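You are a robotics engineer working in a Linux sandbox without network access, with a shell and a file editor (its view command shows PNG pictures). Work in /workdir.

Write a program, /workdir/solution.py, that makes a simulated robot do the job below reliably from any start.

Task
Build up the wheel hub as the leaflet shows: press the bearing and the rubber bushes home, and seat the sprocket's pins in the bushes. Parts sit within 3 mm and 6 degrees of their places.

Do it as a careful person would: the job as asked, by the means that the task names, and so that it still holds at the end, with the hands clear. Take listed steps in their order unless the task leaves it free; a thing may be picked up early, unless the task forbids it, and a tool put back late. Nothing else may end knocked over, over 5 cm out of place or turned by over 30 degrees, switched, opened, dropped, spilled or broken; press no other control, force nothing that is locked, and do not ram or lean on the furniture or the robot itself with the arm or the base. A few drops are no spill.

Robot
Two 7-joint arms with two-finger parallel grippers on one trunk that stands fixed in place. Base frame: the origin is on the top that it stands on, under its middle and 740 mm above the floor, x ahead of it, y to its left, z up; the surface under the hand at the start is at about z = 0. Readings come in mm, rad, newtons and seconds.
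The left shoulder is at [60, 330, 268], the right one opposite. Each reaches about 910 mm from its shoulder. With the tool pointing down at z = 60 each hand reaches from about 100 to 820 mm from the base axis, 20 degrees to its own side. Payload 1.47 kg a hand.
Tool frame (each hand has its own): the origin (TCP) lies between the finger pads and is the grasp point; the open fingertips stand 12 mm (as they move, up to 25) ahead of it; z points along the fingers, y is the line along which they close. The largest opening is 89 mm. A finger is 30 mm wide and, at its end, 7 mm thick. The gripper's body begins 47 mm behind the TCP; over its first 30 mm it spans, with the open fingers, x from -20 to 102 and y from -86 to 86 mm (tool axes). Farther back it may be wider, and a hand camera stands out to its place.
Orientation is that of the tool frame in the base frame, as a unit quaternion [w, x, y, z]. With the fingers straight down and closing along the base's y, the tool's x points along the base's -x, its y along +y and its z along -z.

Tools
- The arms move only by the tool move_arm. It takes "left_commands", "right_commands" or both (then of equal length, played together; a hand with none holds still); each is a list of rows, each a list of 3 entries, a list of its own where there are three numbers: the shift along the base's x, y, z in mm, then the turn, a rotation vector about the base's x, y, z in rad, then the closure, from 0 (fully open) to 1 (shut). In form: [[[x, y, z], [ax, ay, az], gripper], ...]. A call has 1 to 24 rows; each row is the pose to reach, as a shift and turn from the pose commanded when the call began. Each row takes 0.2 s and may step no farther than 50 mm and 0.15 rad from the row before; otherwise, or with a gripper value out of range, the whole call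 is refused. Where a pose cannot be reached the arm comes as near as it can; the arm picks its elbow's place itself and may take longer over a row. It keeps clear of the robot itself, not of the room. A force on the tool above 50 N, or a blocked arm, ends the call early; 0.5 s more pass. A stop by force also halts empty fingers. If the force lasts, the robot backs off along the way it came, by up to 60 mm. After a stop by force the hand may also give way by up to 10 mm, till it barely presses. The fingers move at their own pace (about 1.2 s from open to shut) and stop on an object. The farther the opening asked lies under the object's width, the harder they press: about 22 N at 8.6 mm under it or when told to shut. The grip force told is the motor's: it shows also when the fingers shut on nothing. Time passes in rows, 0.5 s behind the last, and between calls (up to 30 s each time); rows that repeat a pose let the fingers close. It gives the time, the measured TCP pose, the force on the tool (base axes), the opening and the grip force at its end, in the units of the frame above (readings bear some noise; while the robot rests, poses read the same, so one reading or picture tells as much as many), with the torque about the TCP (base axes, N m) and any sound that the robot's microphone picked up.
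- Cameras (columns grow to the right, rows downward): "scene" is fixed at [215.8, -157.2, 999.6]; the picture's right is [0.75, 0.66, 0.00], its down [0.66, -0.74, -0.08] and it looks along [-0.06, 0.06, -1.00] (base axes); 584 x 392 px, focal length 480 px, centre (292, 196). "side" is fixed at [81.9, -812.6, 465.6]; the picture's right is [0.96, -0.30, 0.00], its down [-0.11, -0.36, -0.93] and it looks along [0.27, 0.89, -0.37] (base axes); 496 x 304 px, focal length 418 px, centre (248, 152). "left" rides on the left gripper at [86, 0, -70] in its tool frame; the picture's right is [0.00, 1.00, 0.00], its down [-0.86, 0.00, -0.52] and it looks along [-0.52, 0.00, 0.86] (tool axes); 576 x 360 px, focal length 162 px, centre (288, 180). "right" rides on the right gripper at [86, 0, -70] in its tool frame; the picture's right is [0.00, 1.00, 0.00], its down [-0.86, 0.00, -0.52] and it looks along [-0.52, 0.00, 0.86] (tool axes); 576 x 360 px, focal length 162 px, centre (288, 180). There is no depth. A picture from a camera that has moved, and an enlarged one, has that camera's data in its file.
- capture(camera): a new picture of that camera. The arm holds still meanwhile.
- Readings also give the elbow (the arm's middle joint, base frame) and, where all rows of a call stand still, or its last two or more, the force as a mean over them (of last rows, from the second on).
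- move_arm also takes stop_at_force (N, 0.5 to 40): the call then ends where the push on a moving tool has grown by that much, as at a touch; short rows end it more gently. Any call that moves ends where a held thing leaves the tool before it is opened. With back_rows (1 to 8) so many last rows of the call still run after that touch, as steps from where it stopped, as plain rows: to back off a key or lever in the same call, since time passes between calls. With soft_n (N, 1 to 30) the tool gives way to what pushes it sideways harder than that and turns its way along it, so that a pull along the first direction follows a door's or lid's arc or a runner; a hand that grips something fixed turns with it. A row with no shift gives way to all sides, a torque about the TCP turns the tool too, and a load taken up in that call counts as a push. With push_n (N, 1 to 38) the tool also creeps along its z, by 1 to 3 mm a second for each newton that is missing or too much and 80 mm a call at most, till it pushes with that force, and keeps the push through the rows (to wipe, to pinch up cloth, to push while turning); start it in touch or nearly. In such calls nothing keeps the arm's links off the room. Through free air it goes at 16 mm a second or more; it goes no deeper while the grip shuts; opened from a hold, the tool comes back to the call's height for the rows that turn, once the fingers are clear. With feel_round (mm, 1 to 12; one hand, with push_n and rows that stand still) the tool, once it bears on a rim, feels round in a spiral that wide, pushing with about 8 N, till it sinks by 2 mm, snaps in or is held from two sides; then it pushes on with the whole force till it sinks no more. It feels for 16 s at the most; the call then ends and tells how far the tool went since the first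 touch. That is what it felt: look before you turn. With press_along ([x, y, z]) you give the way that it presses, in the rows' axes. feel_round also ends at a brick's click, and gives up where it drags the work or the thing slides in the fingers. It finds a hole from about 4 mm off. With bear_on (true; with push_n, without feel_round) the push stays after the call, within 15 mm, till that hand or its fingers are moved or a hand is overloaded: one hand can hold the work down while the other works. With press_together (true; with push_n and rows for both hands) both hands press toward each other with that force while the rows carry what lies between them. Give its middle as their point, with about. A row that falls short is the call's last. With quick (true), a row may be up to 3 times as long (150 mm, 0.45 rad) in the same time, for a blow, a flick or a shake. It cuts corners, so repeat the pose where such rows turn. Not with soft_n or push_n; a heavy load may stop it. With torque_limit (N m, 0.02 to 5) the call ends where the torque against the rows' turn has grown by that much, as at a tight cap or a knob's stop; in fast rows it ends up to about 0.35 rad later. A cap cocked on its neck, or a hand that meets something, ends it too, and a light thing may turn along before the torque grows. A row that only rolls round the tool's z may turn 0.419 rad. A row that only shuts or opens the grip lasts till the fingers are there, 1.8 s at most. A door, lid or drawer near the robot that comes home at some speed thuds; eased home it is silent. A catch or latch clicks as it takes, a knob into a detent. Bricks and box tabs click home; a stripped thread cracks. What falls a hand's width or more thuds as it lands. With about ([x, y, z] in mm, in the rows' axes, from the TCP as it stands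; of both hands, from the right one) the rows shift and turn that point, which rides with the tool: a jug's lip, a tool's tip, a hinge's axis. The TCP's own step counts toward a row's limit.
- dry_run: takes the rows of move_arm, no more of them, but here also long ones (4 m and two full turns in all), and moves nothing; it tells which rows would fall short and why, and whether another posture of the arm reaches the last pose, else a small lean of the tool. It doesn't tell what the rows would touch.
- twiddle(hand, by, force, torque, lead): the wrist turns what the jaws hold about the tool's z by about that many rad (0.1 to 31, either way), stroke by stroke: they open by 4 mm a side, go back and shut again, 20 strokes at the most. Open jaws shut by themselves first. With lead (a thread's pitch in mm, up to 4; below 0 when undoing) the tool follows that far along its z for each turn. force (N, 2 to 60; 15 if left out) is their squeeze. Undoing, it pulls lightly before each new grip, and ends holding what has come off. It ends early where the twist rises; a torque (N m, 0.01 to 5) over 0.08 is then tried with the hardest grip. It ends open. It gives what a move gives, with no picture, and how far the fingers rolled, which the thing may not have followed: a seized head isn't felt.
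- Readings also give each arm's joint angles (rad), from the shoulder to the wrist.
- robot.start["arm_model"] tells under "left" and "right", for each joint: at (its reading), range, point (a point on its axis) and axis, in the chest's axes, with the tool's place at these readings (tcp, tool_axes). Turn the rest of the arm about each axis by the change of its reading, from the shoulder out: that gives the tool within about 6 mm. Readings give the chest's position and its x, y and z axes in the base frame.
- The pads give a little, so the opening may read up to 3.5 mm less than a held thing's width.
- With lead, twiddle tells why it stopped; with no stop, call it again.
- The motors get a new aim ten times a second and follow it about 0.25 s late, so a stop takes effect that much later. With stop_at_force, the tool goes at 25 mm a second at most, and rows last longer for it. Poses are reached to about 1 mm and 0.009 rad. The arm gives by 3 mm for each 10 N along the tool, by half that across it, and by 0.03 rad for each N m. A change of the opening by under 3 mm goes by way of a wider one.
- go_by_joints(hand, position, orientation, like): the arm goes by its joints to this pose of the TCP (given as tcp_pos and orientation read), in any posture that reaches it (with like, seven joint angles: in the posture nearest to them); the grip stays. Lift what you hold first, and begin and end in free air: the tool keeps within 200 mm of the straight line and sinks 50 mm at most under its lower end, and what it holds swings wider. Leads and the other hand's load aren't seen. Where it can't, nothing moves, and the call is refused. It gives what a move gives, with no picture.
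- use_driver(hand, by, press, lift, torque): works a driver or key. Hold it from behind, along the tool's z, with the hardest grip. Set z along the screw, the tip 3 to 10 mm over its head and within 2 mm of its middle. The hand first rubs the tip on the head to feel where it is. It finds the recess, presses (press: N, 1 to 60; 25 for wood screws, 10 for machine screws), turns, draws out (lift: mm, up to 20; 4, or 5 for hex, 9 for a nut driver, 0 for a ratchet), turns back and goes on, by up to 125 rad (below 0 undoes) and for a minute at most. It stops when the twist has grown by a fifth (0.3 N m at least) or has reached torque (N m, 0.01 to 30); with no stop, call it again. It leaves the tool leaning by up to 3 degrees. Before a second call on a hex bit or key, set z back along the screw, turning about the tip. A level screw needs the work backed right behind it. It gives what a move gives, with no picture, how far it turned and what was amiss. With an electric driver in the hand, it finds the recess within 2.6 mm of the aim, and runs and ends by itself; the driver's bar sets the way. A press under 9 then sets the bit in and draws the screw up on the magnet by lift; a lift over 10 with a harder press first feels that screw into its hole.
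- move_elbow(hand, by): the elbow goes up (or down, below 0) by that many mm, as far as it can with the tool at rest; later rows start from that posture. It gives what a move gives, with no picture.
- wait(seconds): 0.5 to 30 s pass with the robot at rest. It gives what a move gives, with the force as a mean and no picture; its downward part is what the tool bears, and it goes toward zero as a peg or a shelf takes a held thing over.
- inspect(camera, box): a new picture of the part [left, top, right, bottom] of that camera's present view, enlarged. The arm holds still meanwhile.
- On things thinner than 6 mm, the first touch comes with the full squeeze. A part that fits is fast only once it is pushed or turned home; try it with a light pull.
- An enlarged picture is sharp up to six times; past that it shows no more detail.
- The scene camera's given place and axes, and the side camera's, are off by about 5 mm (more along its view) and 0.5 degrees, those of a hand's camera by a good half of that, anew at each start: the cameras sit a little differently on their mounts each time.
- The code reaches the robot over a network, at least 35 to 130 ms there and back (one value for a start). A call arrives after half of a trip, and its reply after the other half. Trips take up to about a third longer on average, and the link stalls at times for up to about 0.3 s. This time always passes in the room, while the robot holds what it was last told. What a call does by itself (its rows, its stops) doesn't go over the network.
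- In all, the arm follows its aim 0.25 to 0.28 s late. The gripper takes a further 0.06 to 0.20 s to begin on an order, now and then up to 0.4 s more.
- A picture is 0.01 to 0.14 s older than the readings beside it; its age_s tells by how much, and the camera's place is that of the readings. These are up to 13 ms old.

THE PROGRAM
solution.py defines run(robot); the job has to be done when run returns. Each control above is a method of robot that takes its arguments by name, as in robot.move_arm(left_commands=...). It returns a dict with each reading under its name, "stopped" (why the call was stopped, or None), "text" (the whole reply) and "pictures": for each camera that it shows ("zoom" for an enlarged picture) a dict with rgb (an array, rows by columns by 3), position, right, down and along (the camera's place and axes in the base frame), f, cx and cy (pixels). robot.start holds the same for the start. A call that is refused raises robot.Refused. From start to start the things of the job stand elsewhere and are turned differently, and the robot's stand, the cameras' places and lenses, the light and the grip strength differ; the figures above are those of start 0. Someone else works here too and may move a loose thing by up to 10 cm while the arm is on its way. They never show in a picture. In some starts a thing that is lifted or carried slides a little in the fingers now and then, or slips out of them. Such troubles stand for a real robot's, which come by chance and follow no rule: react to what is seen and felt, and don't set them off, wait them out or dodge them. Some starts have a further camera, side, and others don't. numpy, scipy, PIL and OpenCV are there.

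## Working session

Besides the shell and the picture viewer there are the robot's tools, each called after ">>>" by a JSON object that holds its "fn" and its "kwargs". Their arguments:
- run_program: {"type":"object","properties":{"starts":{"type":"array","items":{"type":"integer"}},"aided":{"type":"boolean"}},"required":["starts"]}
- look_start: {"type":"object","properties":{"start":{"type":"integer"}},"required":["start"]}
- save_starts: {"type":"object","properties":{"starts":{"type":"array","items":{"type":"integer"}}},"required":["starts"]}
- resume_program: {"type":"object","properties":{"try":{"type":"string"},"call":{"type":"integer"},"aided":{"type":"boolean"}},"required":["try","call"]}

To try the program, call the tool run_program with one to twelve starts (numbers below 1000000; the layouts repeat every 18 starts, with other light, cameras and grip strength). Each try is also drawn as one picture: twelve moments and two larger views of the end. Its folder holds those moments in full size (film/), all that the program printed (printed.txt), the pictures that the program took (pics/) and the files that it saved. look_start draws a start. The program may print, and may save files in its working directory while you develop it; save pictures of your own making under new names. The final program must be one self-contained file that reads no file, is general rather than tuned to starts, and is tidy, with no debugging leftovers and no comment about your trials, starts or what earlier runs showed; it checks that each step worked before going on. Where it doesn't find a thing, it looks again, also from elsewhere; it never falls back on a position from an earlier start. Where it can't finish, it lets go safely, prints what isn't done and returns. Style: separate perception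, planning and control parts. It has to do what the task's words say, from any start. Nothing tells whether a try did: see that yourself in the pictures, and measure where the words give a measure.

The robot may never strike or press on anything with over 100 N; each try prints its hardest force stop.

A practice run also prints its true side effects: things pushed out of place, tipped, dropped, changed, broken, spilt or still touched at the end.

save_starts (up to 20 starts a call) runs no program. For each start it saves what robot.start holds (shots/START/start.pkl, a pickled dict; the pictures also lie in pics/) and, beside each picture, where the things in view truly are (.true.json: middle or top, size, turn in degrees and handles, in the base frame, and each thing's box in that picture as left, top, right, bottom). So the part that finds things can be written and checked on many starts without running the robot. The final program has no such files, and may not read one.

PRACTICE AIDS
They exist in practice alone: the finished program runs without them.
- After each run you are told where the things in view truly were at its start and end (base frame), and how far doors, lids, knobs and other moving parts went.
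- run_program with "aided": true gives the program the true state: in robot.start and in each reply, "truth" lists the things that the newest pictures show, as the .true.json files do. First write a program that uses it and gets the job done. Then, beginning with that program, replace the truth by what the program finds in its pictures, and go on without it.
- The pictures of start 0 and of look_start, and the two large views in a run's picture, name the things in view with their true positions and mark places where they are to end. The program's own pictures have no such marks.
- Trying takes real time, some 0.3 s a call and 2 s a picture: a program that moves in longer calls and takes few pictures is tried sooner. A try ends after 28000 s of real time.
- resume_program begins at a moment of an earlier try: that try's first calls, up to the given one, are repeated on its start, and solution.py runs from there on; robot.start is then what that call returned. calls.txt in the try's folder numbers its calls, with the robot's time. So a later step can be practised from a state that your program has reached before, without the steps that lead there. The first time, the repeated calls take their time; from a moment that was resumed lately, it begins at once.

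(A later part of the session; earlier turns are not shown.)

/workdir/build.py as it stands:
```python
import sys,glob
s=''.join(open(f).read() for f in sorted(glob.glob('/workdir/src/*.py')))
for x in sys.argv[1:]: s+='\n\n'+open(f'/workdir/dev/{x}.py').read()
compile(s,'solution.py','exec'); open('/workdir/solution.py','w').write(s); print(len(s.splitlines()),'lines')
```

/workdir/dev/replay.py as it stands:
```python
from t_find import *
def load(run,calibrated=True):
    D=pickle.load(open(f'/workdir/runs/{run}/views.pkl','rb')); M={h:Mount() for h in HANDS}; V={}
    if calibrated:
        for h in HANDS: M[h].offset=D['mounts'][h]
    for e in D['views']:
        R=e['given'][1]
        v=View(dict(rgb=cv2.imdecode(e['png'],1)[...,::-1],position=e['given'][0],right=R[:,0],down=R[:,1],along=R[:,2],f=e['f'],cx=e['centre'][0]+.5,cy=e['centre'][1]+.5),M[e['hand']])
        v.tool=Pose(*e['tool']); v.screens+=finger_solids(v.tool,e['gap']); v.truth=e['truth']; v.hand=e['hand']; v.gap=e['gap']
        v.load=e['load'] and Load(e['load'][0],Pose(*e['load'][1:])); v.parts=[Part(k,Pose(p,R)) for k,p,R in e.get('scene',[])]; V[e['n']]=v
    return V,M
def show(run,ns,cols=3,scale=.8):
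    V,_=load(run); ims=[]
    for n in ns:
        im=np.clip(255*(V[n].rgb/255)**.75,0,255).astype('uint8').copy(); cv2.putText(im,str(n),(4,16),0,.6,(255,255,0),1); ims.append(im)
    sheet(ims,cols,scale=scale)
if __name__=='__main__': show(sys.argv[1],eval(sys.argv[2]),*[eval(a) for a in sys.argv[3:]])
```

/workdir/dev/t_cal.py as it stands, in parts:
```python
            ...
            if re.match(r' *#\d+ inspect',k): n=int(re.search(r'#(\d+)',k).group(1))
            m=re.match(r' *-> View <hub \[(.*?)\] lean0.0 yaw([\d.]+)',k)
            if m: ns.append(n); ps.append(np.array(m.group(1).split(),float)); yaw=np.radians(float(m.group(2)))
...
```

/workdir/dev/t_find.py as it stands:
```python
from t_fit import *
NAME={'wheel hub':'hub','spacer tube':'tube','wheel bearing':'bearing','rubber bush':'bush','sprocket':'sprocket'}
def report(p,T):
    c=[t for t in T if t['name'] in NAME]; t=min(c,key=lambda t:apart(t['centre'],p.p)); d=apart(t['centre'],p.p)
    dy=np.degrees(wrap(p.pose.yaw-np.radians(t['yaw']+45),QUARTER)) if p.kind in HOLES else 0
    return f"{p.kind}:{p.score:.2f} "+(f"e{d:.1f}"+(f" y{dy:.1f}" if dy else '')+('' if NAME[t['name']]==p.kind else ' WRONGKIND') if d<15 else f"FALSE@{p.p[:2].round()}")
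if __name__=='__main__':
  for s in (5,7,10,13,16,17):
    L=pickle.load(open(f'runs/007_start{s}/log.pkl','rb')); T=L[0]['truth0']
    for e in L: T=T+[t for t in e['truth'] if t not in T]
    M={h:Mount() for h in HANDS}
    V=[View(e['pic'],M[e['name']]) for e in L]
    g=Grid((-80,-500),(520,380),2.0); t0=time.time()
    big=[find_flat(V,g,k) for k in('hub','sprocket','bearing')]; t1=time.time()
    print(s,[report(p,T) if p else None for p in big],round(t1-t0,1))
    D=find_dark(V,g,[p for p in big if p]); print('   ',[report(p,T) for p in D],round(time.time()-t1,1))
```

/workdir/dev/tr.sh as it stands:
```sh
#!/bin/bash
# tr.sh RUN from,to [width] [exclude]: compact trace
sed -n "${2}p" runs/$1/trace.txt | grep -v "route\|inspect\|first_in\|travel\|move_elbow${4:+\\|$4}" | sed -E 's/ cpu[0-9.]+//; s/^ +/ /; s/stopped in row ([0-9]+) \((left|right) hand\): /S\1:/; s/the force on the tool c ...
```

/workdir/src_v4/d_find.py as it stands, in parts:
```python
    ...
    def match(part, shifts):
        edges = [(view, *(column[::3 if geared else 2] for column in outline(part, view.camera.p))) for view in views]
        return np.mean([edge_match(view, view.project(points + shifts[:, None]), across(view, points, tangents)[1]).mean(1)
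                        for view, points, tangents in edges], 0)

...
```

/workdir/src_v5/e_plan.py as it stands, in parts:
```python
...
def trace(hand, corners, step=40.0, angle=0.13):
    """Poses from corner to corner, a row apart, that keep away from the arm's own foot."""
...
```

>>> {"fn": "run_program", "kwargs": {"starts": [114,115,116,117,118,119]}}

```text
start 114: the program ran to its end; ended at 376 s after 253 calls; force stops 0; side effects: none; picture: runs/022_start114/film.png
truly, at the start (base frame, mm): wheel hub middle [303.0, -66.0, 28.0], turned 78.0 degrees; spacer tube middle [137.0, 77.0, 17.0], turned -50.0 degrees; sprocket middle [223.0, -266.0, 21.0], turned 45.0 degrees; wheel bearing middle [136.0, -48.0, 5.0], turned -4.0 degrees; rubber bush middle [130.0, -106.0, 11.0], turned 129.0 degrees; rubber bush middle [286.0, 53.0, 11.0], turned -25.0 degrees; rubber bush middle [263.0, 147.0, 11.0], turned -100.0 degrees; rubber bush middle [197.0, 69.0, 11.0], turned 115.0 degrees; wheel hub leaflet middle [559.0, -45.0, 133.0], turned -82.0 degrees; rusty spring middle [415.0, 235.0, 59.0], turned -90.0 degrees; carburettor leaflet middle [464.0, -590.0, 133.0], turned -90.0 degrees; blue shroud middle [330.0, 235.0, 39.0], turned -90.0 degrees; brass float middle [235.0, -465.0, 18.0], turned -90.0 degrees; new spring middle [385.0, 320.0, 59.0], turned -90.0 degrees; top eye middle [245.0, 250.0, 21.0], turned -90.0 degrees; carburettor body middle [209.0, -590.0, 38.0], turned -90.0 degrees
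truly, at the end (base frame, mm): wheel hub middle [303.0, -66.0, 28.0], turned 78.0 degrees; spacer tube middle [304.0, -66.0, 29.0], turned -39.0 degrees; sprocket middle [303.0, -66.0, 68.0], turned 78.0 degrees; wheel bearing middle [303.0, -66.0, 51.0], turned -6.0 degrees; rubber bush middle [335.0, -45.0, 51.0], turned 127.0 degrees; rubber bush middle [283.0, -34.0, 51.0], turned -25.0 degrees; rubber bush middle [324.0, -98.0, 51.0], turned -104.0 degrees; rubber bush middle [271.0, -86.0, 51.0], turned 118.0 degrees; wheel hub leaflet middle [559.0, -45.0, 133.0], turned -82.0 degrees; scrap tray middle [325.0, 595.0, 15.0], turned -90.0 degrees; blue shroud middle [330.0, 235.0, 39.0], turned -90.0 degrees; rusty spring middle [415.0, 235.0, 59.0], turned -90.0 degrees
The hub is built up.

start 115: the program ran to its end; ended at 573 s after 331 calls; force stops 0; side effects: none; picture: runs/022_start115/film.png
truly, at the start (base frame, mm): wheel hub middle [285.0, 25.0, 28.0], turned -19.0 degrees; spacer tube middle [79.0, 19.0, 17.0], turned 21.0 degrees; sprocket middle [242.0, -276.0, 21.0], turned 9.0 degrees; wheel bearing middle [284.0, 184.0, 5.0], turned 126.0 degrees; rubber bush middle [285.0, -120.0, 11.0], turned 142.0 degrees; rubber bush middle [184.0, -126.0, 11.0], turned -106.0 degrees; rubber bush middle [168.0, 37.0, 11.0], turned -78.0 degrees; rubber bush middle [82.0, 143.0, 11.0], turned 50.0 degrees; wheel hub leaflet middle [573.0, -63.0, 133.0], turned -88.0 degrees; brass float middle [235.0, -415.0, 18.0], turned -90.0 degrees; carburettor leaflet middle [464.0, -540.0, 133.0], turned -90.0 degrees; rusty spring middle [415.0, 285.0, 59.0], turned -90.0 degrees; blue shroud middle [330.0, 285.0, 39.0],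 turned -90.0 degrees; new spring middle [385.0, 370.0, 59.0], turned -90.0 degrees; top eye middle [245.0, 300.0, 21.0], turned -90.0 degrees; carburettor body middle [209.0, -540.0, 38.0], turned -90.0 degrees
truly, at the end (base frame, mm): wheel hub middle [285.0, 26.0, 28.0], turned -20.0 degrees; spacer tube middle [284.0, 26.0, 29.0], turned 29.0 degrees; sprocket middle [285.0, 26.0, 68.0], turned 70.0 degrees; wheel bearing middle [285.0, 26.0, 51.0], turned 119.0 degrees; rubber bush middle [319.0, 42.0, 51.0], turned 140.0 degrees; rubber bush middle [269.0, 60.0, 51.0], turned -112.0 degrees; rubber bush middle [301.0, -9.0, 51.0], turned -89.0 degrees; rubber bush middle [250.0, 9.0, 51.0], turned 52.0 degrees; wheel hub leaflet middle [573.0, -63.0, 133.0], turned -88.0 degrees; blue shroud middle [330.0, 285.0, 39.0], turned -90.0 degrees; rusty spring middle [415.0, 285.0, 59.0], turned -90.0 degrees; top eye middle [245.0, 300.0, 21.0], turned -90.0 degrees; scrap tray middle [325.0, 645.0, 15.0], turned -90.0 degrees; new spring middle [385.0, 370.0, 59.0], turned -90.0 degrees
Setback: the fingers didn't close on the bearing
Setback: the bearing slipped out of the left hand
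Setback: the sprocket slipped out of the right hand
Setback: the sprocket didn't go in
The hub is built up.

start 116: the program ran to its end; ended at 525 s after 344 calls; force stops 0; side effects: none; picture: runs/022_start116/film.png
truly, at the start (base frame, mm): wheel hub middle [145.0, -62.0, 28.0], turned 23.0 degrees; spacer tube middle [269.0, 47.0, 17.0], turned -142.0 degrees; sprocket middle [239.0, -247.0, 21.0], turned -141.0 degrees; wheel bearing middle [164.0, 177.0, 5.0], turned 160.0 degrees; rubber bush middle [379.0, 226.0, 11.0], turned 38.0 degrees; rubber bush middle [216.0, 149.0, 11.0], turned -3.0 degrees; rubber bush middle [172.0, 67.0, 11.0], turned 115.0 degrees; rubber bush middle [326.0, -119.0, 11.0], turned 75.0 degrees; wheel hub leaflet middle [563.0, 5.0, 133.0], turned -104.0 degrees; rusty spring middle [415.0, 285.0, 59.0], turned -90.0 degrees; blue shroud middle [330.0, 285.0, 39.0], turned -90.0 degrees; new spring middle [385.0, 370.0, 59.0], turned -90.0 degrees; top eye middle [245.0, 300.0, 21.0], turned -90.0 degrees; spring guide middle [310.0, 370.0, 9.0], turned -90.0 degrees; brass float middle [235.0, -415.0, 18.0], turned -90.0 degrees; carburettor leaflet middle [464.0, -540.0, 133.0], turned -90.0 degrees
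truly, at the end (base frame, mm): wheel hub middle [145.0, -61.0, 28.0], turned 22.0 degrees; spacer tube middle [145.0, -61.0, 29.0], turned -151.0 degrees; sprocket middle [145.0, -62.0, 68.0], turned 112.0 degrees; wheel bearing middle [145.0, -61.0, 51.0], turned -30.0 degrees; rubber bush middle [130.0, -97.0, 51.0], turned 81.0 degrees; rubber bush middle [180.0, -76.0, 51.0], turned -7.0 degrees; rubber bush middle [159.0, -26.0, 51.0], turned 120.0 degrees; rubber bush middle [110.0, -47.0, 51.0], turned 52.0 degrees; carburettor leaflet middle [464.0, -540.0, 133.0], turned -90.0 degrees; carburettor body middle [209.0, -540.0, 38.0], turned -90.0 degrees; brass float middle [235.0, -415.0, 18.0], turned -90.0 degrees
Setback: the bush slipped out of the left hand
The hub is built up.

start 117: the program ran to its end; ended at 358 s after 252 calls; force stops 0; side effects: none; picture: runs/022_start117/film.png
truly, at the start (base frame, mm): wheel hub middle [194.0, -9.0, 28.0], turned 175.0 degrees; spacer tube middle [139.0, 168.0, 17.0], turned 20.0 degrees; sprocket middle [200.0, -254.0, 21.0], turned -5.0 degrees; wheel bearing middle [377.0, 33.0, 5.0], turned -174.0 degrees; rubber bush middle [332.0, -116.0, 11.0], turned -77.0 degrees; rubber bush middle [345.0, -58.0, 11.0], turned 55.0 degrees; rubber bush middle [377.0, 99.0, 11.0], turned 159.0 degrees; rubber bush middle [86.0, 92.0, 11.0], turned 138.0 degrees; rusty spring middle [415.0, 285.0, 59.0], turned -90.0 degrees; wheel hub leaflet middle [571.0, -58.0, 133.0], turned -77.0 degrees; blue shroud middle [330.0, 285.0, 39.0], turned -90.0 degrees; new spring middle [385.0, 370.0, 59.0], turned -90.0 degrees; top eye middle [245.0, 300.0, 21.0], turned -90.0 degrees;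 spring guide middle [310.0, 370.0, 9.0], turned -90.0 degrees; brass float middle [235.0, -415.0, 18.0], turned -90.0 degrees; new bump stop middle [245.0, 380.0, 10.0], turned -90.0 degrees
truly, at the end (base frame, mm): wheel hub middle [194.0, -9.0, 28.0], turned 175.0 degrees; spacer tube middle [195.0, -9.0, 29.0], turned 25.0 degrees; sprocket middle [194.0, -9.0, 68.0], turned -5.0 degrees; wheel bearing middle [194.0, -9.0, 51.0], turned -176.0 degrees; rubber bush middle [170.0, 20.0, 51.0], turned -31.0 degrees; rubber bush middle [165.0, -33.0, 51.0], turned 54.0 degrees; rubber bush middle [224.0, 15.0, 51.0], turned 154.0 degrees; rubber bush middle [219.0, -38.0, 51.0], turned 143.0 degrees; scrap tray middle [325.0, 645.0, 15.0], turned -90.0 degrees; blue shroud middle [330.0, 285.0, 39.0], turned -90.0 degrees; new spring middle [385.0, 370.0, 59.0], turned -90.0 degrees; top eye middle [245.0, 300.0, 21.0], turned -90.0 degrees
The hub is built up.

start 118: the program ran to its end; ended at 392 s after 263 calls; force stops 0; side effects: none; picture: runs/022_start118/film.png
truly, at the start (base frame, mm): wheel hub middle [232.0, -188.0, 28.0], turned -96.0 degrees; spacer tube middle [326.0, 24.0, 17.0], turned 88.0 degrees; sprocket middle [254.0, -347.0, 21.0], turned -173.0 degrees; wheel bearing middle [3.0, -92.0, 5.0], turned -116.0 degrees; rubber bush middle [107.0, -188.0, 11.0], turned 120.0 degrees; rubber bush middle [192.0, 99.0, 11.0], turned 4.0 degrees; rubber bush middle [44.0, -159.0, 11.0], turned -91.0 degrees; rubber bush middle [90.0, -113.0, 11.0], turned 180.0 degrees; carburettor leaflet middle [414.0, -690.0, 133.0], turned -90.0 degrees; wheel hub leaflet middle [456.0, -227.0, 133.0], turned -92.0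 degrees; rusty spring middle [365.0, 135.0, 59.0], turned -90.0 degrees; blue shroud middle [280.0, 135.0, 39.0], turned -90.0 degrees; new spring middle [335.0, 220.0, 59.0], turned -90.0 degrees; carburettor body middle [159.0, -690.0, 38.0], turned -90.0 degrees; float chamber lid middle [100.0, -565.0, 17.0], turned -90.0 degrees; damper leaflet middle [534.0, 335.0, 133.0], turned -90.0 degrees
truly, at the end (base frame, mm): wheel hub middle [232.0, -188.0, 28.0], turned -96.0 degrees; spacer tube middle [232.0, -189.0, 29.0], turned 76.0 degrees; sprocket middle [232.0, -188.0, 68.0], turned 173.0 degrees; wheel bearing middle [232.0, -188.0, 51.0], turned -113.0 degrees; rubber bush middle [209.0, -159.0, 51.0], turned 1.0 degrees; wheel hub leaflet middle [456.0, -227.0, 133.0], turned -92.0 degrees; reed valve middle [335.0, 735.0, 31.0], turned -90.0 degrees; scrap tray middle [275.0, 495.0, 15.0], turned -90.0 degrees; blue shroud middle [280.0, 135.0, 39.0], turned -90.0 degrees; rusty spring middle [365.0, 135.0, 59.0], turned -90.0 degrees
The hub is built up.

start 119: the program ran to its end; ended at 390 s after 251 calls; force stops 0; side effects: none; picture: runs/022_start119/film.png
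truly, at the start (base frame, mm): wheel hub middle [275.0, -45.0, 28.0], turned -90.0 degrees; spacer tube middle [185.0, -14.0, 17.0], turned -12.0 degrees; sprocket middle [254.0, -208.0, 21.0], turned -100.0 degrees; wheel bearing middle [288.0, 54.0, 5.0], turned -180.0 degrees; rubber bush middle [354.0, -153.0, 11.0], turned -166.0 degrees; rubber bush middle [198.0, 112.0, 11.0], turned 73.0 degrees; rubber bush middle [53.0, 85.0, 11.0], turned -64.0 degrees; rubber bush middle [119.0, 62.0, 11.0], turned 145.0 degrees; wheel hub leaflet middle [550.0, 19.0, 133.0], turned -91.0 degrees; rusty spring middle [415.0, 285.0, 59.0], turned -90.0 degrees; blue shroud middle [330.0, 285.0, 39.0], turned -90.0 degrees; carburettor leaflet middle [464.0, -540.0, 133.0], turned -90.0 degrees; brass float middle [235.0, -415.0, 18.0], turned -90.0 degrees; new spring middle [385.0, 370.0, 59.0], turned -90.0 degrees; top eye middle [245.0, 300.0, 21.0], turned -90.0 degrees; float chamber lid middle [150.0, -415.0, 17.0], turned -90.0 degrees
truly, at the end (base frame, mm): wheel hub middle [275.0, -51.0, 28.0], turned -94.0 degrees; spacer tube middle [275.0, -50.0, 29.0], turned -4.0 degrees; sprocket middle [275.0, -51.0, 68.0], turned -94.0 degrees; wheel bearing middle [275.0, -51.0, 51.0], turned 176.0 degrees; rubber bush middle [303.0, -26.0, 51.0], turned -169.0 degrees; rubber bush middle [300.0, -80.0, 51.0], turned 76.0 degrees; rubber bush middle [246.0, -76.0, 51.0], turned -67.0 degrees; rubber bush middle [250.0, -22.0, 51.0], turned 140.0 degrees; wheel hub leaflet middle [550.0, 19.0, 133.0], turned -91.0 degrees; scrap tray middle [325.0, 645.0, 15.0], turned -90.0 degrees; new spring middle [385.0, 370.0, 59.0], turned -90.0 degrees
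The hub is built up.
```

```bash
cd /workdir; python3 build.py >/dev/null; n=$(grep -n -m1 "didn't go in" runs/022_start115/trace.txt | cut -d: -f1); dev/tr.sh 022_start115 "$((n-30)),$n" 170 "is_seated" | tail -24; echo ......; grep -E "^ *-> View <hub|^ *do_step" runs/022_start119/trace.txt | sed -E 's/ +/ /g; s/cpu.*//; s/lean0.0 //; s/-> View <hub//' | tail -22 | paste -sd' ' | cut -c1-1200; python3 dev/replay.py 022_start118 "$(grep -A60 'do_step 6' runs/022_start118/trace.txt | grep inspect | sed -n '2p' | sed -E 's/ *#([0-9]+).*/[\1,/')$(grep inspect runs/022_start118/trace.txt | tail -1 | sed -E 's/ *#([0-9]+).*/\1]/')" 2 0.9
```

```text
 -> Way(0.8 right Aim([285.1 23.2 99.2] 108 12) 52) 
 #294 t519.0 22 r [300. -47.5 142. ] F[ 0.4 0.5 -4.5] gap40.4 
 #295 t520.4 4 r [302.5 -35.2 141.6] F[ 0.1 -0.5 -4.9] gap40.4 
 see_hub right
 -> View <hub [285. 24.8 28. ] lean0.0 s0.94>
 #297 t522.6 7 r [286.5 22.8 142.3] F[-1. 0.3 -4.2] gap40.4 
 see_load right
 fit_in_hand View <sprocket [286. 24.6 111.1] lean0.3 s0.00>
 -> <sprocket [286.2 24.6 111. ] lean0.8 s0.78> 
 -> True inhand [ 8.2 0.2 30.3]
 -> True 
 insert right <sprocket [ 0. 0. 40.] lean0.0 s0.00>
 #299 t524.6 4 r [285.3 22.1 120.6] F[ 0.4 0.1 -4.8] gap39.6 
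 #300 t525.6 2 r [284.5 23.5 120.6] F[ 0. -0.6 -5. ] gap39.6 
 #301 t526.6 2 r [285.6 23.8 120.1] F[ 1.5 0.3 -3.9] gap39.6 
 #302 t528.0 13 {'saf': 3} r [285.2 24.1 115.6] F[ 0.3 -0.7 -3.6] gap39.6 S4:touch
 #303 t529.5 5 {'push_n': 3.5} r [286.1 24.2 115.9] F[-0.1 0.8 -2.5] gap39.6 
 #304 t530.5 11 {'saf': 3} r [285.9 24.1 115.9] F[-0.1 -0.1 -2.7] gap39.6 S2:touch
 #305 t532.1 5 {'push_n': 3.5} r [286. 24.2 115.9] F[-0.6 -0.1 -0.2] gap39.6 
 #306 t533.1 11 {'saf': 3} r [285.7 23.9 115.9] F[ 0.1 0.4 -2.9] gap39.6 S2:touch
 #307 t534.7 5 {'push_n': 3.5} r [285.8 23.8 115.8] F[ 0.1 -1.1 0. ] gap39.6 
 #308 t541.0 5 {'push_n': 4, 'feel_round': 3} r [284.4 24.6 113.3] F[ 1.8 1.1 -3.9] gap39.6 S5:it sank and bears again, or is held from two sides; the commanded pose is n
 #309 t542.5 5 r [283.4 24.4 142. ] F[ 1.2 0. -4.7] gap39.6 
 !! Setback("the sprocket didn't go in")
......
  [275.6 -42.2 28. ] yaw45.1 s0.98>    [277.3 -45.8 28. ] yaw45.1 s0.96>    [273. -46.2 28. ] yaw45.0 s0.95>    [275.2 -45.1 28. ] yaw45.2 s0.95>    [274.9 -44.9 28. ] yaw45.1 s0.96>  do_step 1   [274.9 -44.9 28. ] yaw45.1 s0.94>    [274.9 -44.9 28. ] yaw45.0 s0.95>  do_step 2   [275.1 -44.8 28. ] yaw45.1 s0.98>    [275. -44.9 28. ] yaw45.1 s0.92>  do_step 3   [275. -44.6 28. ] yaw45.1 s0.80>    [275. -44.9 28. ] yaw45.0 s0.77>  do_step 4   [274.9 -44.8 28. ] yaw45.1 s0.93>    [275. -45.1 28. ] yaw45.1 s0.91>  do_step 5   [275. -45.1 28. ] yaw45.1 s0.95>    [274.8 -51. 28. ] yaw41.4 s0.94>  do_step 6   [274.9 -50.7 28. ] yaw41.3 s0.93> 
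```

View /workdir/tmp/a.png

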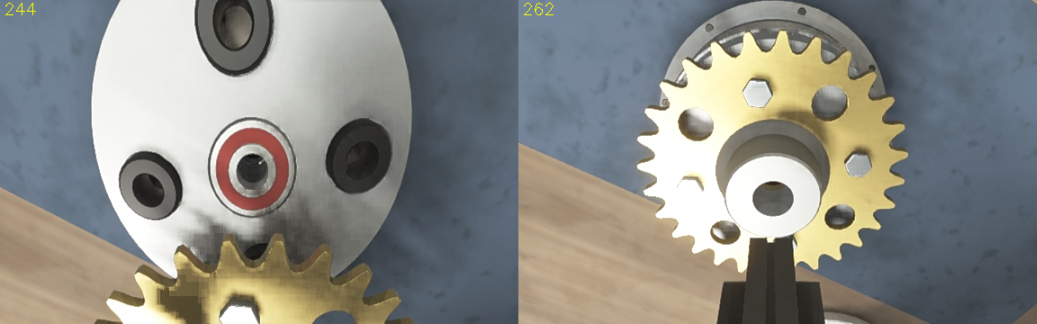

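```bash
cd /workdir; n=$(grep -n -m1 "do_step 5" runs/022_start119/trace.txt | cut -d: -f1); m=$(grep -n -m1 "do_step 6" runs/022_start119/trace.txt | cut -d: -f1); dev/tr.sh 022_start119 "$n,$m" 200 "is_seated" | sed -n '/hover/,/let_go/p'; echo; cat > dev/ins.py <<'EOF'
# statistics of insertions over runs
import re,glob,sys,collections
C=collections.defaultdict(list)
for d in sorted(sum([glob.glob(f'/workdir/runs/{p}_start*') for p in sys.argv[1:]],[])):
    L=open(d+'/trace.txt').read().split('\n')
    for i,l in enumerate(L):
        m=re.match(r'( *)insert \w+ <(\w+)',l)
        if not m: continue
        s=''
        for k in L[i+1:]:
            if not k.startswith(m.group(1)+' '): break
            if 'feel_round' in k: s+='R'
            elif 'push_n' in k: s+='e'
            elif 'stop_at_force' in k: s+='T' if 'stopped' in k else 'f'
            elif '!!' in k: s+='!'
        C[m.group(2)].append(s)
for k,v in C.items(): print(k,len(v),collections.Counter(v).most_common())
EOF
python3 dev/ins.py 016 017 018 019 022
```

```text
 hover right <bush [ -0. -38. 23.] lean0.0 s0.00>
 -> Way(0.0 right Aim([301.7 -72.3 82.2] 60 -0) 34) 
 #198 t305.7 14 r [301.6 -73. 120.2] F[-0.1 0.8 0.2] gap21.1 
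 see_hub right
 -> View <hub [275. -45.1 28. ] lean0.0 s0.95>
 see_load right
 fit_in_hand View <bush [301.8 -72.7 95.7] lean0.3 s0.00>
 -> <bush [301.8 -72.5 95.9] lean0.5 s0.91> 
 -> True inhand [ 0.6 -0.1 24.3]
 -> True 
 insert right <bush [ -0. -38. 23.] lean0.0 s0.00>
 #201 t307.7 4 r [302.4 -72.2 97.1] F[-0.9 -0.6 0.5] gap21.1 
 #202 t309.4 9 {'saf': 3} r [303.6 -70.9 91.4] F[0.4 0.4 0.4] gap21.1 S5:touch
 #203 t310.9 5 {'push_n': 3.5} r [303.5 -70.7 91.3] F[-0.7 0. 3.3] gap21.1 
 #204 t312.0 6 {'saf': 3} r [303.3 -70.8 91.3] F[-0.8 -0.3 1. ] gap21.1 S2:touch
 #205 t313.6 5 {'push_n': 3.5} r [303.5 -70.5 91.3] F[ 0.4 -0.2 2.6] gap21.1 
 #206 t314.7 6 {'saf': 3} r [303.2 -70.9 91.1] F[-1. -0.4 -0.6] gap21.1 S3:touch
 #207 t316.3 5 {'push_n': 3.5} r [303.2 -71. 90.8] F[-1.8 -0.5 3.2] gap21.1 
 #208 t317.9 5 {'push_n': 3.5} r [301.9 -71.1 85.6] F[-0.9 -0.2 0.7] gap21.1 
 #209 t335.5 5 {'push_n': 4, 'feel_round': 3} r [299. -79.9 81.3] F[ 4.8 -1.6 4.9] gap21.1 the right tool went since the :[-3.1, -8.7, -0.1]
 in_line right <bush [ -0. -38. 23.] lean0.0 s0.00>
 see_hub right
 -> View <hub [274.8 -51. 28. ] lean0.0 s0.94>
 -> True 
 let_go right

tube 23 [('f', 14), ('T', 3), ('Teee', 2), ('TeTeTeR!', 1), ('Teeeee', 1), ('Teeef', 1), ('Te', 1)]
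bearing 22 [('f', 9), ('Teeee', 3), ('fe', 3), ('Teeeee', 2), ('Tee', 2), ('Te', 1), ('Teee', 1), ('feee', 1)]
bush 88 [('f', 45), ('Te', 10), ('Tee', 9), ('Teee', 7), ('T', 5), ('Teef', 3), ('Tef', 2), ('Teeee', 2), ('Teeeee', 1), ('Teeef', 1), ('TeTe', 1), ('TeTeef', 1), ('TeTeTeeR', 1)]
sprocket 18 [('T', 10), ('Te', 6), ('TeTeTeR!', 1), ('TeT', 1)]
```

```bash
cd /workdir; wc -l src/*.py solution.py; cat src/g_job.py
```

```text
   269 src/a_head.py
   205 src/b_view.py
   168 src/c_fit.py
   305 src/d_find.py
   500 src/e_plan.py
   158 src/f_arms.py
   450 src/g_job.py
  2055 solution.py
  4110 total


# ======================================================================================
# Control: the job
# ======================================================================================

STEPS = ["tube", "bearing", "bush", "bush", "bush", "bush", "sprocket"]     # the leaflet's order
ATTEMPTS = 10
DOWNWARD = (0.236, 0.0, 0.764, 0.528)       # the piece of a hand camera's view that is under it
BENCH = Grid((-90, -520), (540, 400), 2.0)


class Job:
    def __init__(self, robot):
        self.arms = Arms(robot)
        self.scene = Scene()
        self.surveys = 0
        self.hand = None        # the hand that is at work, while the other is parked
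        self.way = None         # the way that is being tried
        self.clue = None        # where a part was lost

    # ---- getting about

    def rise(self, hand):
        """Out of the work and up to the safe height."""
        aim = self.arms.aim(hand)
        if aim.p[2] < SAFE_HEIGHT - 5:
            clear = aim.back(40) if abs(aim.tilt) > 0.1 else aim
            self.arms.follow({hand: trace(hand, [aim, clear, clear.at(SAFE_HEIGHT)])}, rest=0)

    def fly(self, goals):
        """Both hands, or one, at the safe height."""
        paths = {hand: trace(hand, [self.arms.aim(hand), goal.within_roll(hand)]) for hand, goal in goals.items()}
        if self.arms.follow(paths, rest=3):
            raise Setback("an arm was stopped on its way")

    def park(self, hand):
        """Out to its side, where the arm has room to take its natural posture again."""
        self.rise(hand)
        self.fly({hand: parking(hand)})
        if self.arms.wound_up(hand):
            self.arms.unwind(hand, parking(hand).pose)
        self.arms.lift_elbow(hand)

    def take_over(self, hand):
        if hand != self.hand:
            self.park(OTHER[hand])
            self.hand = hand
        if self.arms.wound_up(hand) and not self.arms.load[hand]:
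            self.park(hand)

    def travel(self, hand, goal, opening=None):
        load = self.arms.load[hand]
        if opening is not None:
            self.arms.opening[hand] = opening
        gap = load.width if load else max(self.arms.opening[hand], self.arms.gap(hand))
        corners = route(self.scene, hand, self.arms.aim(hand), goal, gap, load)
        if self.arms.follow({hand: trace(hand, corners, 25.0 if load else 40.0)}, rest=3):
            raise Setback(f"the {hand} arm was stopped on its way")
        if np.linalg.norm(self.arms.pose(hand).p - goal.p) > 15:
            raise Setback(f"the {hand} arm fell short")

    def first_in_reach(self, ways):
        """The first of the ways that its arm can go; the hand at work is preferred a little."""
        ways = sorted(ways, key=lambda way: way.cost + (0.3 * abs(way.aim.yaw - self.arms.aim(way.hand).yaw)
                                                        if way.hand == self.hand else 1.0))
        for hand in dict.fromkeys(way.hand for way in ways):
            self.take_over(hand)
            for way in [way for way in ways if way.hand == hand][:12]:
                corners = route(self.scene, hand, self.arms.aim(hand), way.aim.back(STANDOFF), way.gap, self.arms.load[hand])
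                if self.arms.reaches(hand, [*corners, way.aim]):
                    self.way = way
                    return way
                self.scene.failures.append(way)
        return None

    # ---- looking

    def survey(self):
        """Look over the whole bench with both hands; each time from a little elsewhere."""
        arms, scene = self.arms, self.scene
        shift = [(0, 0, 0), (-30, 60, 30), (40, -20, 60), (0, 140, 60)][self.surveys % 4]
        self.surveys += 1
        self.hand = None
        for hand in HANDS:
            self.rise(hand)
            arms.opening[hand] = FULL_GAP
            if arms.wound_up(hand):
                self.park(hand)
        stereo = []
        for group in survey_stations(shift):
            shots = []
            for goals in group:
                self.fly(goals)
                if not shots:
                    for hand in HANDS:
                        arms.lift_elbow(hand)
                    self.fly(goals)
                shots.append([arms.picture(hand, DOWNWARD) for hand in HANDS])
            stereo += [(middle, [first, last]) for first, middle, last in zip(*shots)]
        views = [view for reference, partners in stereo for view in (reference, *partners)]
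        clouds = [(reference, raised_points(reference, partners)) for reference, partners in stereo]
        scene.loose = []
        if not self.locate_hub(views, BENCH) and not scene.hub:
            raise Setback("the hub wasn't found")
        scene.map_obstacles(clouds)
        for hand in HANDS:
            if not arms.mount[hand].measured:
                self.calibrate(hand)
        found = scene.doubted(find_parts(views, BENCH, scene.assembly()))
        scene.loose = [part for part in found if part.score > LEAST_SCORE[part.kind]]
        scene.map_obstacles(clouds)
        return views

    def locate_hub(self, views, grid):
        """Search pictures for the hub; what sits in it tells which way it is turned."""
        hub = find_flat(views, grid, "hub")
        if hub:
            turns = [Pose(hub.p, turn(k * QUARTER * UP) @ hub.pose.R) for k in range(4)]
            fits = [fit(views, [Part("hub", pose), *carried(self.scene.seated, pose)]) for pose in turns]
            self.scene.hub = best_of(fits)
        return bool(hub)

    def see_hub(self, hand):
        """Measure the hub from where the hand is; gives the picture, or None if the hub isn't there."""
        arms, scene = self.arms, self.scene
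        load = arms.load[hand]
        view = arms.look(hand, at_height(scene.hub.p, HUB_TOP), 66)
        others = [load.at(view.tool)] if load else []
        play = ON_TABLE if view.mount.measured else (30, 30, 10, 0.02, 0.02, 0.3)
        hub = fit([view], slide_onto([view], scene.assembly(), 12, others=others), play, others=others, reaches=(5, 2.5, 1.2, 0.7))
        if hub.score < 0.6:
            return None
        scene.hub = standing("hub", hub.p, hub.pose.yaw, score=hub.score)
        return view

    def seek_hub(self, hand):
        """The hub has been moved: look about from higher up."""
        arms, place, views = self.arms, self.scene.hub.p, []
        load = arms.load[hand]
        for height, behind in ((215, 20), (260, 110)):
            ways = cheapest(lookouts(self.scene, hand, place, height, behind), arms.aim(hand))
            self.travel(hand, ways[0].aim if ways else arms.aim(hand).at(height))
            view = arms.picture(hand, (0.17, 0.0, 0.83, 0.66))
            views.append(view.behind(part_solids(load.at(view.tool))) if load else view)
        if not self.locate_hub(views, Grid(place - 190, place + 190, 2.0)):
            self.scene.loose = []
            raise Setback("the hub isn't where it was")

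    def calibrate(self, hand):
        """Find how the hand's camera sits, from pictures of the hub taken all round it."""
        arms, scene = self.arms, self.scene
        self.take_over(hand)
        for _ in range(3):
            views, places = [], []
            for way in lookouts_round(scene, hand, scene.hub.p):
                self.travel(hand, way.aim, FULL_GAP)
                views.append(self.see_hub(hand))
                places.append(scene.hub.p)
                if not views[-1]:
                    self.seek_hub(hand)
                    break
            if views and all(views):
                mount = arms.mount[hand]
                guess = carried(scene.assembly(), upright(np.mean(places, 0) - scene.hub.p))
                hub = fit(views, guess, mount=mount, reaches=(7, 7, 5, 3, 2, 1.2, 0.7))
                if min(fit([view], [hub], reaches=()).score for view in views) > 0.6:
                    scene.hub, mount.measured = hub, True
                    return
                mount.offset = np.zeros(6)
        raise Setback(f"the {hand} camera couldn't be calibrated")

    def see_load(self, hand):
        """Measure how the part sits in the fingers; tells whether the picture shows that."""
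        arms = self.arms
        load = arms.load[hand]
        view = arms.look(hand, load.at(arms.pose(hand)).p, SIZE[load.kind][0] + 14)
        part = fit_in_hand(view, load.at(view.tool))
        if part.score > 0.35:
            arms.load[hand] = held(part, view.tool)
        return part.score > 0.35

    def sits(self, hand, slot):
        """Whether a picture shows the part in its place."""
        home = self.scene.in_hub(slot)
        return is_seated([self.arms.look(hand, at_height(home.p, home.top), SIZE[home.kind][0] + 14)], home)

    def look_round(self, place, span):
        """Pictures of a place from three sides, by the hand that gets there best."""
        tours, views = [], []
        for inward in (0, 50, 100):
            over = place + inward * unit(at_height(MIDDLE - place, 0))
            tours += [(sum(way.cost for way in tour) + (tour[0].hand != self.hand) + inward / 10, tour)
                      for tour in (lookouts_round(self.scene, hand, over, 1.3 * span) for hand in HANDS) if tour]
            if tours and min(cost for cost, _ in tours) < 12:
                break
        for way in min(tours, key=lambda entry: entry[0], default=(0, []))[1]:
            self.take_over(way.hand)
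            self.travel(way.hand, way.aim, FULL_GAP)
            views.append(self.arms.look(way.hand, at_height(place, 25), span - 12))
        return views

    def examine(self, kind, place):
        """Look closely for a part near a place, whatever its pose; once more if it is far off, faint or still rolling."""
        scene = self.scene
        span = 2 * SIZE[kind][0] / 3 + 100
        for again in (False, True):
            views = self.look_round(place, span)
            if views and apart(place, scene.hub.p) < 60:
                scene.hub = settle(views, scene.hub, 8) or scene.hub
                scene.seated += [slot for slot in scene.free_slots(kind) if is_seated(views, scene.in_hub(slot))]
            if not scene.lacks(kind):
                return
            part = best_of(find_strays(views, Grid(place - span, place + span, 1.5), kind, scene.parts(), scene.clear, [place]))
            if credible(views, part) and (again or apart(part.p, place) < 45):
                scene.add(part)
                return
            if again or not part or part.score < LEAST_SCORE[kind] - 0.2:
                break
            place = part.p
        scene.searched.append(place)

    def gather(self, kind):
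        """Find the parts of a kind: where one was lost, then those that stand on the table, then any that have fallen."""
        scene, clue, self.clue = self.scene, self.clue, None
        if clue is not None:
            self.examine(kind, clue)
            if not scene.lacks(kind):
                return
        views = self.survey()
        if scene.lacks(kind):
            strays = scene.doubted(find_strays(views, BENCH, kind, scene.parts(), scene.clear))
            off_hub = [part for part in strays if apart(part.p, scene.hub.p) > HUB_FLANGE]
            for suspect in clearest_first(off_hub[:3] + [replace(scene.hub, score=0.5)]):
                if scene.lacks(kind):
                    self.examine(kind, suspect.p)

    # ---- handling

    def choose(self, kind):
        """The part to take next: one that has fallen, else the nearest to the hand at work."""
        return max(self.scene.stock(kind), default=None,
                   key=lambda part: (part.fallen or part.foot > 3, SIDE[self.hand or "left"] * part.p[1]))

    def pick(self, part, slot):
        """Take a loose part."""
        arms, scene = self.arms, self.scene
        way = self.first_in_reach(rescues(scene, part) if part.fallen else grasps(scene, part, scene.in_hub(slot)))
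        if not way:
            scene.loose.remove(part)
            scene.searched.append(part.p)
            raise Setback(f"neither hand can take the {part.kind}")
        hand = way.hand
        self.travel(hand, way.aim.back(STANDOFF), way.gap)
        view = arms.look(hand, part.p, SIZE[part.kind][0] + 22)
        scene.loose.remove(part)
        seen = confirm(view, part, scene.parts())
        if not seen:
            raise Setback(f"the {part.kind} isn't where it was", part.p)
        scene.loose.append(seen)
        if seen.kind != part.kind:
            raise Setback(f"what was taken for a {part.kind} is a {seen.kind}")
        aim = Aim.of(seen.pose @ part.pose.inverse() @ way.aim.pose)
        arms.settle(hand, aim.back(STANDOFF - 15).pose, 1.0)
        if arms.feel_to(hand, aim.pose, 6):
            arms.line(hand, aim.back(STANDOFF).pose)
            raise Setback(f"the fingers met something on their way to the {part.kind}")
        arms.settle(hand, aim.pose, 1.0)
        load = held(seen, arms.pose(hand))
        arms.fingers(hand, 0.0)
        scene.loose.remove(seen)
        if abs(arms.gap(hand) - load.width + 0.5) > 2.5:
            arms.fingers(hand, way.gap)
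            arms.line(hand, aim.back(STANDOFF).pose)
            raise Setback(f"the fingers didn't close on the {part.kind}", part.p)
        arms.load[hand] = load.squared()
        arms.line(hand, aim.back(STANDOFF).pose, 15.0, rest=0)

    def put_down(self, hand):
        """Put the held part on a free spot of the table; gives it as it was let go."""
        arms, scene = self.arms, self.scene
        load = arms.load[hand]
        way = self.first_in_reach(depositings(scene, hand, load, arms.aim(hand)))
        if not way:
            raise Setback(f"there is no room to put the {load.kind} down")
        aim = way.aim
        self.travel(hand, aim.at(aim.p[2] + 25))
        arms.feel_to(hand, aim.at(aim.p[2] + 4).pose, 4)
        arms.feel_to(hand, aim.at(aim.p[2] - 1.5).pose, 2.5, step=1.0)
        part = load.at(arms.pose(hand))
        arms.load[hand] = None
        arms.fingers(hand, way.gap)
        arms.line(hand, aim.back(STANDOFF).pose, 15.0, rest=0)
        return part

    def set_aside(self, hand):
        """Put the held part down so that it can be taken anew."""
        part = self.put_down(hand)
        if part.fallen:
            self.scene.failures.append(self.way)
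            self.clue = part.p
        else:
            self.scene.loose.append(standing(part.kind, part.p, part.pose.yaw, score=1.0))

    def hover(self, hand, slot):
        """Bring the held part over its place in the hub and measure both; tells whether the hand can put it there."""
        arms, scene = self.arms, self.scene
        for _ in range(3):
            load, home = arms.load[hand], scene.in_hub(slot)
            yaws = ALL_YAWS
            if load.kind == "sprocket":
                yaws = home.pose.yaw - load.at(Aim(home.p, 0.0, load.tilt).pose).pose.yaw + QUARTER * np.arange(4)
            way = self.first_in_reach(placings(scene, load, home, [hand], yaws))
            if not way:
                return False
            aim = load.aim(home.p + (max(RIM[load.kind], HUB_TOP) + 28 - home.foot) * UP, way.aim.yaw, way.aim.tilt)
            self.travel(hand, past_load(aim, scene.hub) if load.kind == "sprocket" else aim)
            if not self.see_hub(hand):
                self.seek_hub(hand)
            elif apart(scene.in_hub(slot).p, home.p) < 15:
                if load.kind == "sprocket":
                    self.travel(hand, aim)
                return self.see_load(hand) and fits_in(arms.load[hand])
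        raise Setback("the hub couldn't be measured")

    def insert(self, hand, slot):
        """Lower the held part into its place as far as the fingers allow."""
        arms, scene = self.arms, self.scene
        load, home = arms.load[hand], scene.in_hub(slot)
        kind = load.kind
        lined_up = line_up(arms.pose(hand), load, home)

        def with_foot_at(z):
            return lined_up.shifted((z - home.foot) * UP)

        def foot():
            return load.at(arms.pose(hand)).foot

        deepest = max(home.foot, HUB_TOP + 1.5 - load.overhang(lined_up))
        entered = min(RIM[kind] - 1.5, max(deepest + 2.5, RIM[kind] - 6))
        over = max(RIM[kind], HUB_TOP)
        arms.settle(hand, with_foot_at(over + 6))
        goal = with_foot_at(deepest - 3 * (kind == "sprocket"))
        for _ in range(3):
            touched = arms.feel_to(hand, goal, 3, step=2.0)
            if foot() < entered and not (touched and kind == "bearing"):
                break
            arms.ease_in(hand)
            if foot() < entered:
                break
            goal = Pose(at_height(arms.pose(hand).p, goal.p[2]), goal.R)
        else:
            arms.bear_down(hand, 4, feel_round=3)
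        if foot() > entered or not (touched if kind == "sprocket" else self.in_line(hand, slot)):
            arms.line(hand, arms.pose(hand).shifted((over + 28 - foot()) * UP), 10.0)
            raise Setback(f"the {kind} didn't go in")

    def in_line(self, hand, slot):
        """Whether pictures show the hub's hole round the held part, and the bearing not cocked in it."""
        if not self.see_hub(hand) or slot.kind == "bearing" and not self.see_load(hand):
            return False
        part = self.arms.load[hand].at(self.arms.pose(hand))
        return apart(self.scene.in_hub(slot).p, part.p) < 3 and part.pose.lean < 0.07

    def let_go(self, hand):
        arms = self.arms
        load, arms.load[hand] = arms.load[hand], None
        arms.fingers(hand, load.width + 12)
        arms.line(hand, arms.pose(hand).shifted(40 * UP), 15.0, rest=0)

    def bring(self, kind, index):
        """Fetch a part and leave it in its place in the hub."""
        arms, scene = self.arms, self.scene
        for _ in range(5):
            if not any(arms.load.values()):
                if not scene.hub or scene.lacks(kind):
                    self.gather(kind)
                if len(scene.seated) > index:
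                    return
                if not self.choose(kind):
                    raise Setback(f"no {kind} was found")
                self.pick(self.choose(kind), scene.free_slots(kind)[0])
            hand, slot = self.hand, scene.free_slots(kind)[0]
            if self.hover(hand, slot):
                self.insert(hand, slot)
                self.let_go(hand)
                if not self.sits(hand, slot):
                    raise Setback(f"the {kind} isn't seen in its place", scene.in_hub(slot).p)
                scene.seated.append(slot)
                return
            self.set_aside(hand)
        raise Setback(f"the {kind} couldn't be brought to the hub")

    def press_home(self, slot):
        """Press on a part with the shut fingertips; tells whether its top then is where it belongs."""
        arms = self.arms
        home = self.scene.in_hub(slot)
        way = self.first_in_reach(pressings(self.scene, home))
        if not way:
            raise Setback(f"neither hand can press on the {home.kind}")
        hand, aim = way.hand, way.aim
        self.travel(hand, aim.at(aim.p[2] + 34), 0.0)
        arms.fingers(hand, 0.0)
        arms.settle(hand, aim.at(aim.p[2] + 18).pose, 1.0)
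        touched = arms.feel_to(hand, aim.at(aim.p[2] - 4).pose, 4, step=2.0)
        proud = lowest_tip(arms.pose(hand), 0) - home.top
        for force in (15, 15, 26, 36) if touched else ():
            arms.feel_to(hand, aim.at(aim.p[2] + max(proud - 20, -3 - force / 2)).pose, force, step=1.0)
            proud = lowest_tip(arms.pose(hand), 0) - home.top
            if proud < 1.0:
                break
        arms.line(hand, aim.at(aim.p[2] + 45).pose, 15.0)
        return touched and proud < 1.8 and self.sits(hand, slot)

    def do_step(self, index):
        kind, seated = STEPS[index], self.scene.seated
        if len(seated) <= index:
            self.bring(kind, index)
        if kind != "tube" and not self.press_home(seated[index]):
            raise Setback(f"the {kind} isn't home", self.scene.in_hub(seated.pop(index)).p)

    def withdraw(self):
        """Put down whatever is held, and take the hands clear."""
        for hand in HANDS:
            if self.arms.load[hand]:
                self.put_down(hand)
            self.rise(hand)

    def persist(self, action, *arguments):
        """Try something till it works, each time by another way if there is one; tells whether it did."""
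        self.clue = None
        for _ in range(ATTEMPTS):
            self.way = None
            try:
                action(*arguments)
                return True
            except Setback as setback:
                print(f"Setback: {setback}")
                self.scene.failures += filter(None, [self.way])
                self.clue = self.clue if setback.place is None else setback.place
        return False


def run(robot):
    job = Job(robot)
    done = 0
    while done < len(STEPS) and job.persist(job.do_step, done):
        done += 1
    job.persist(job.withdraw)
    print("Not done: " + ", ".join(STEPS[done:]) if STEPS[done:] else "The hub is built up.")
```

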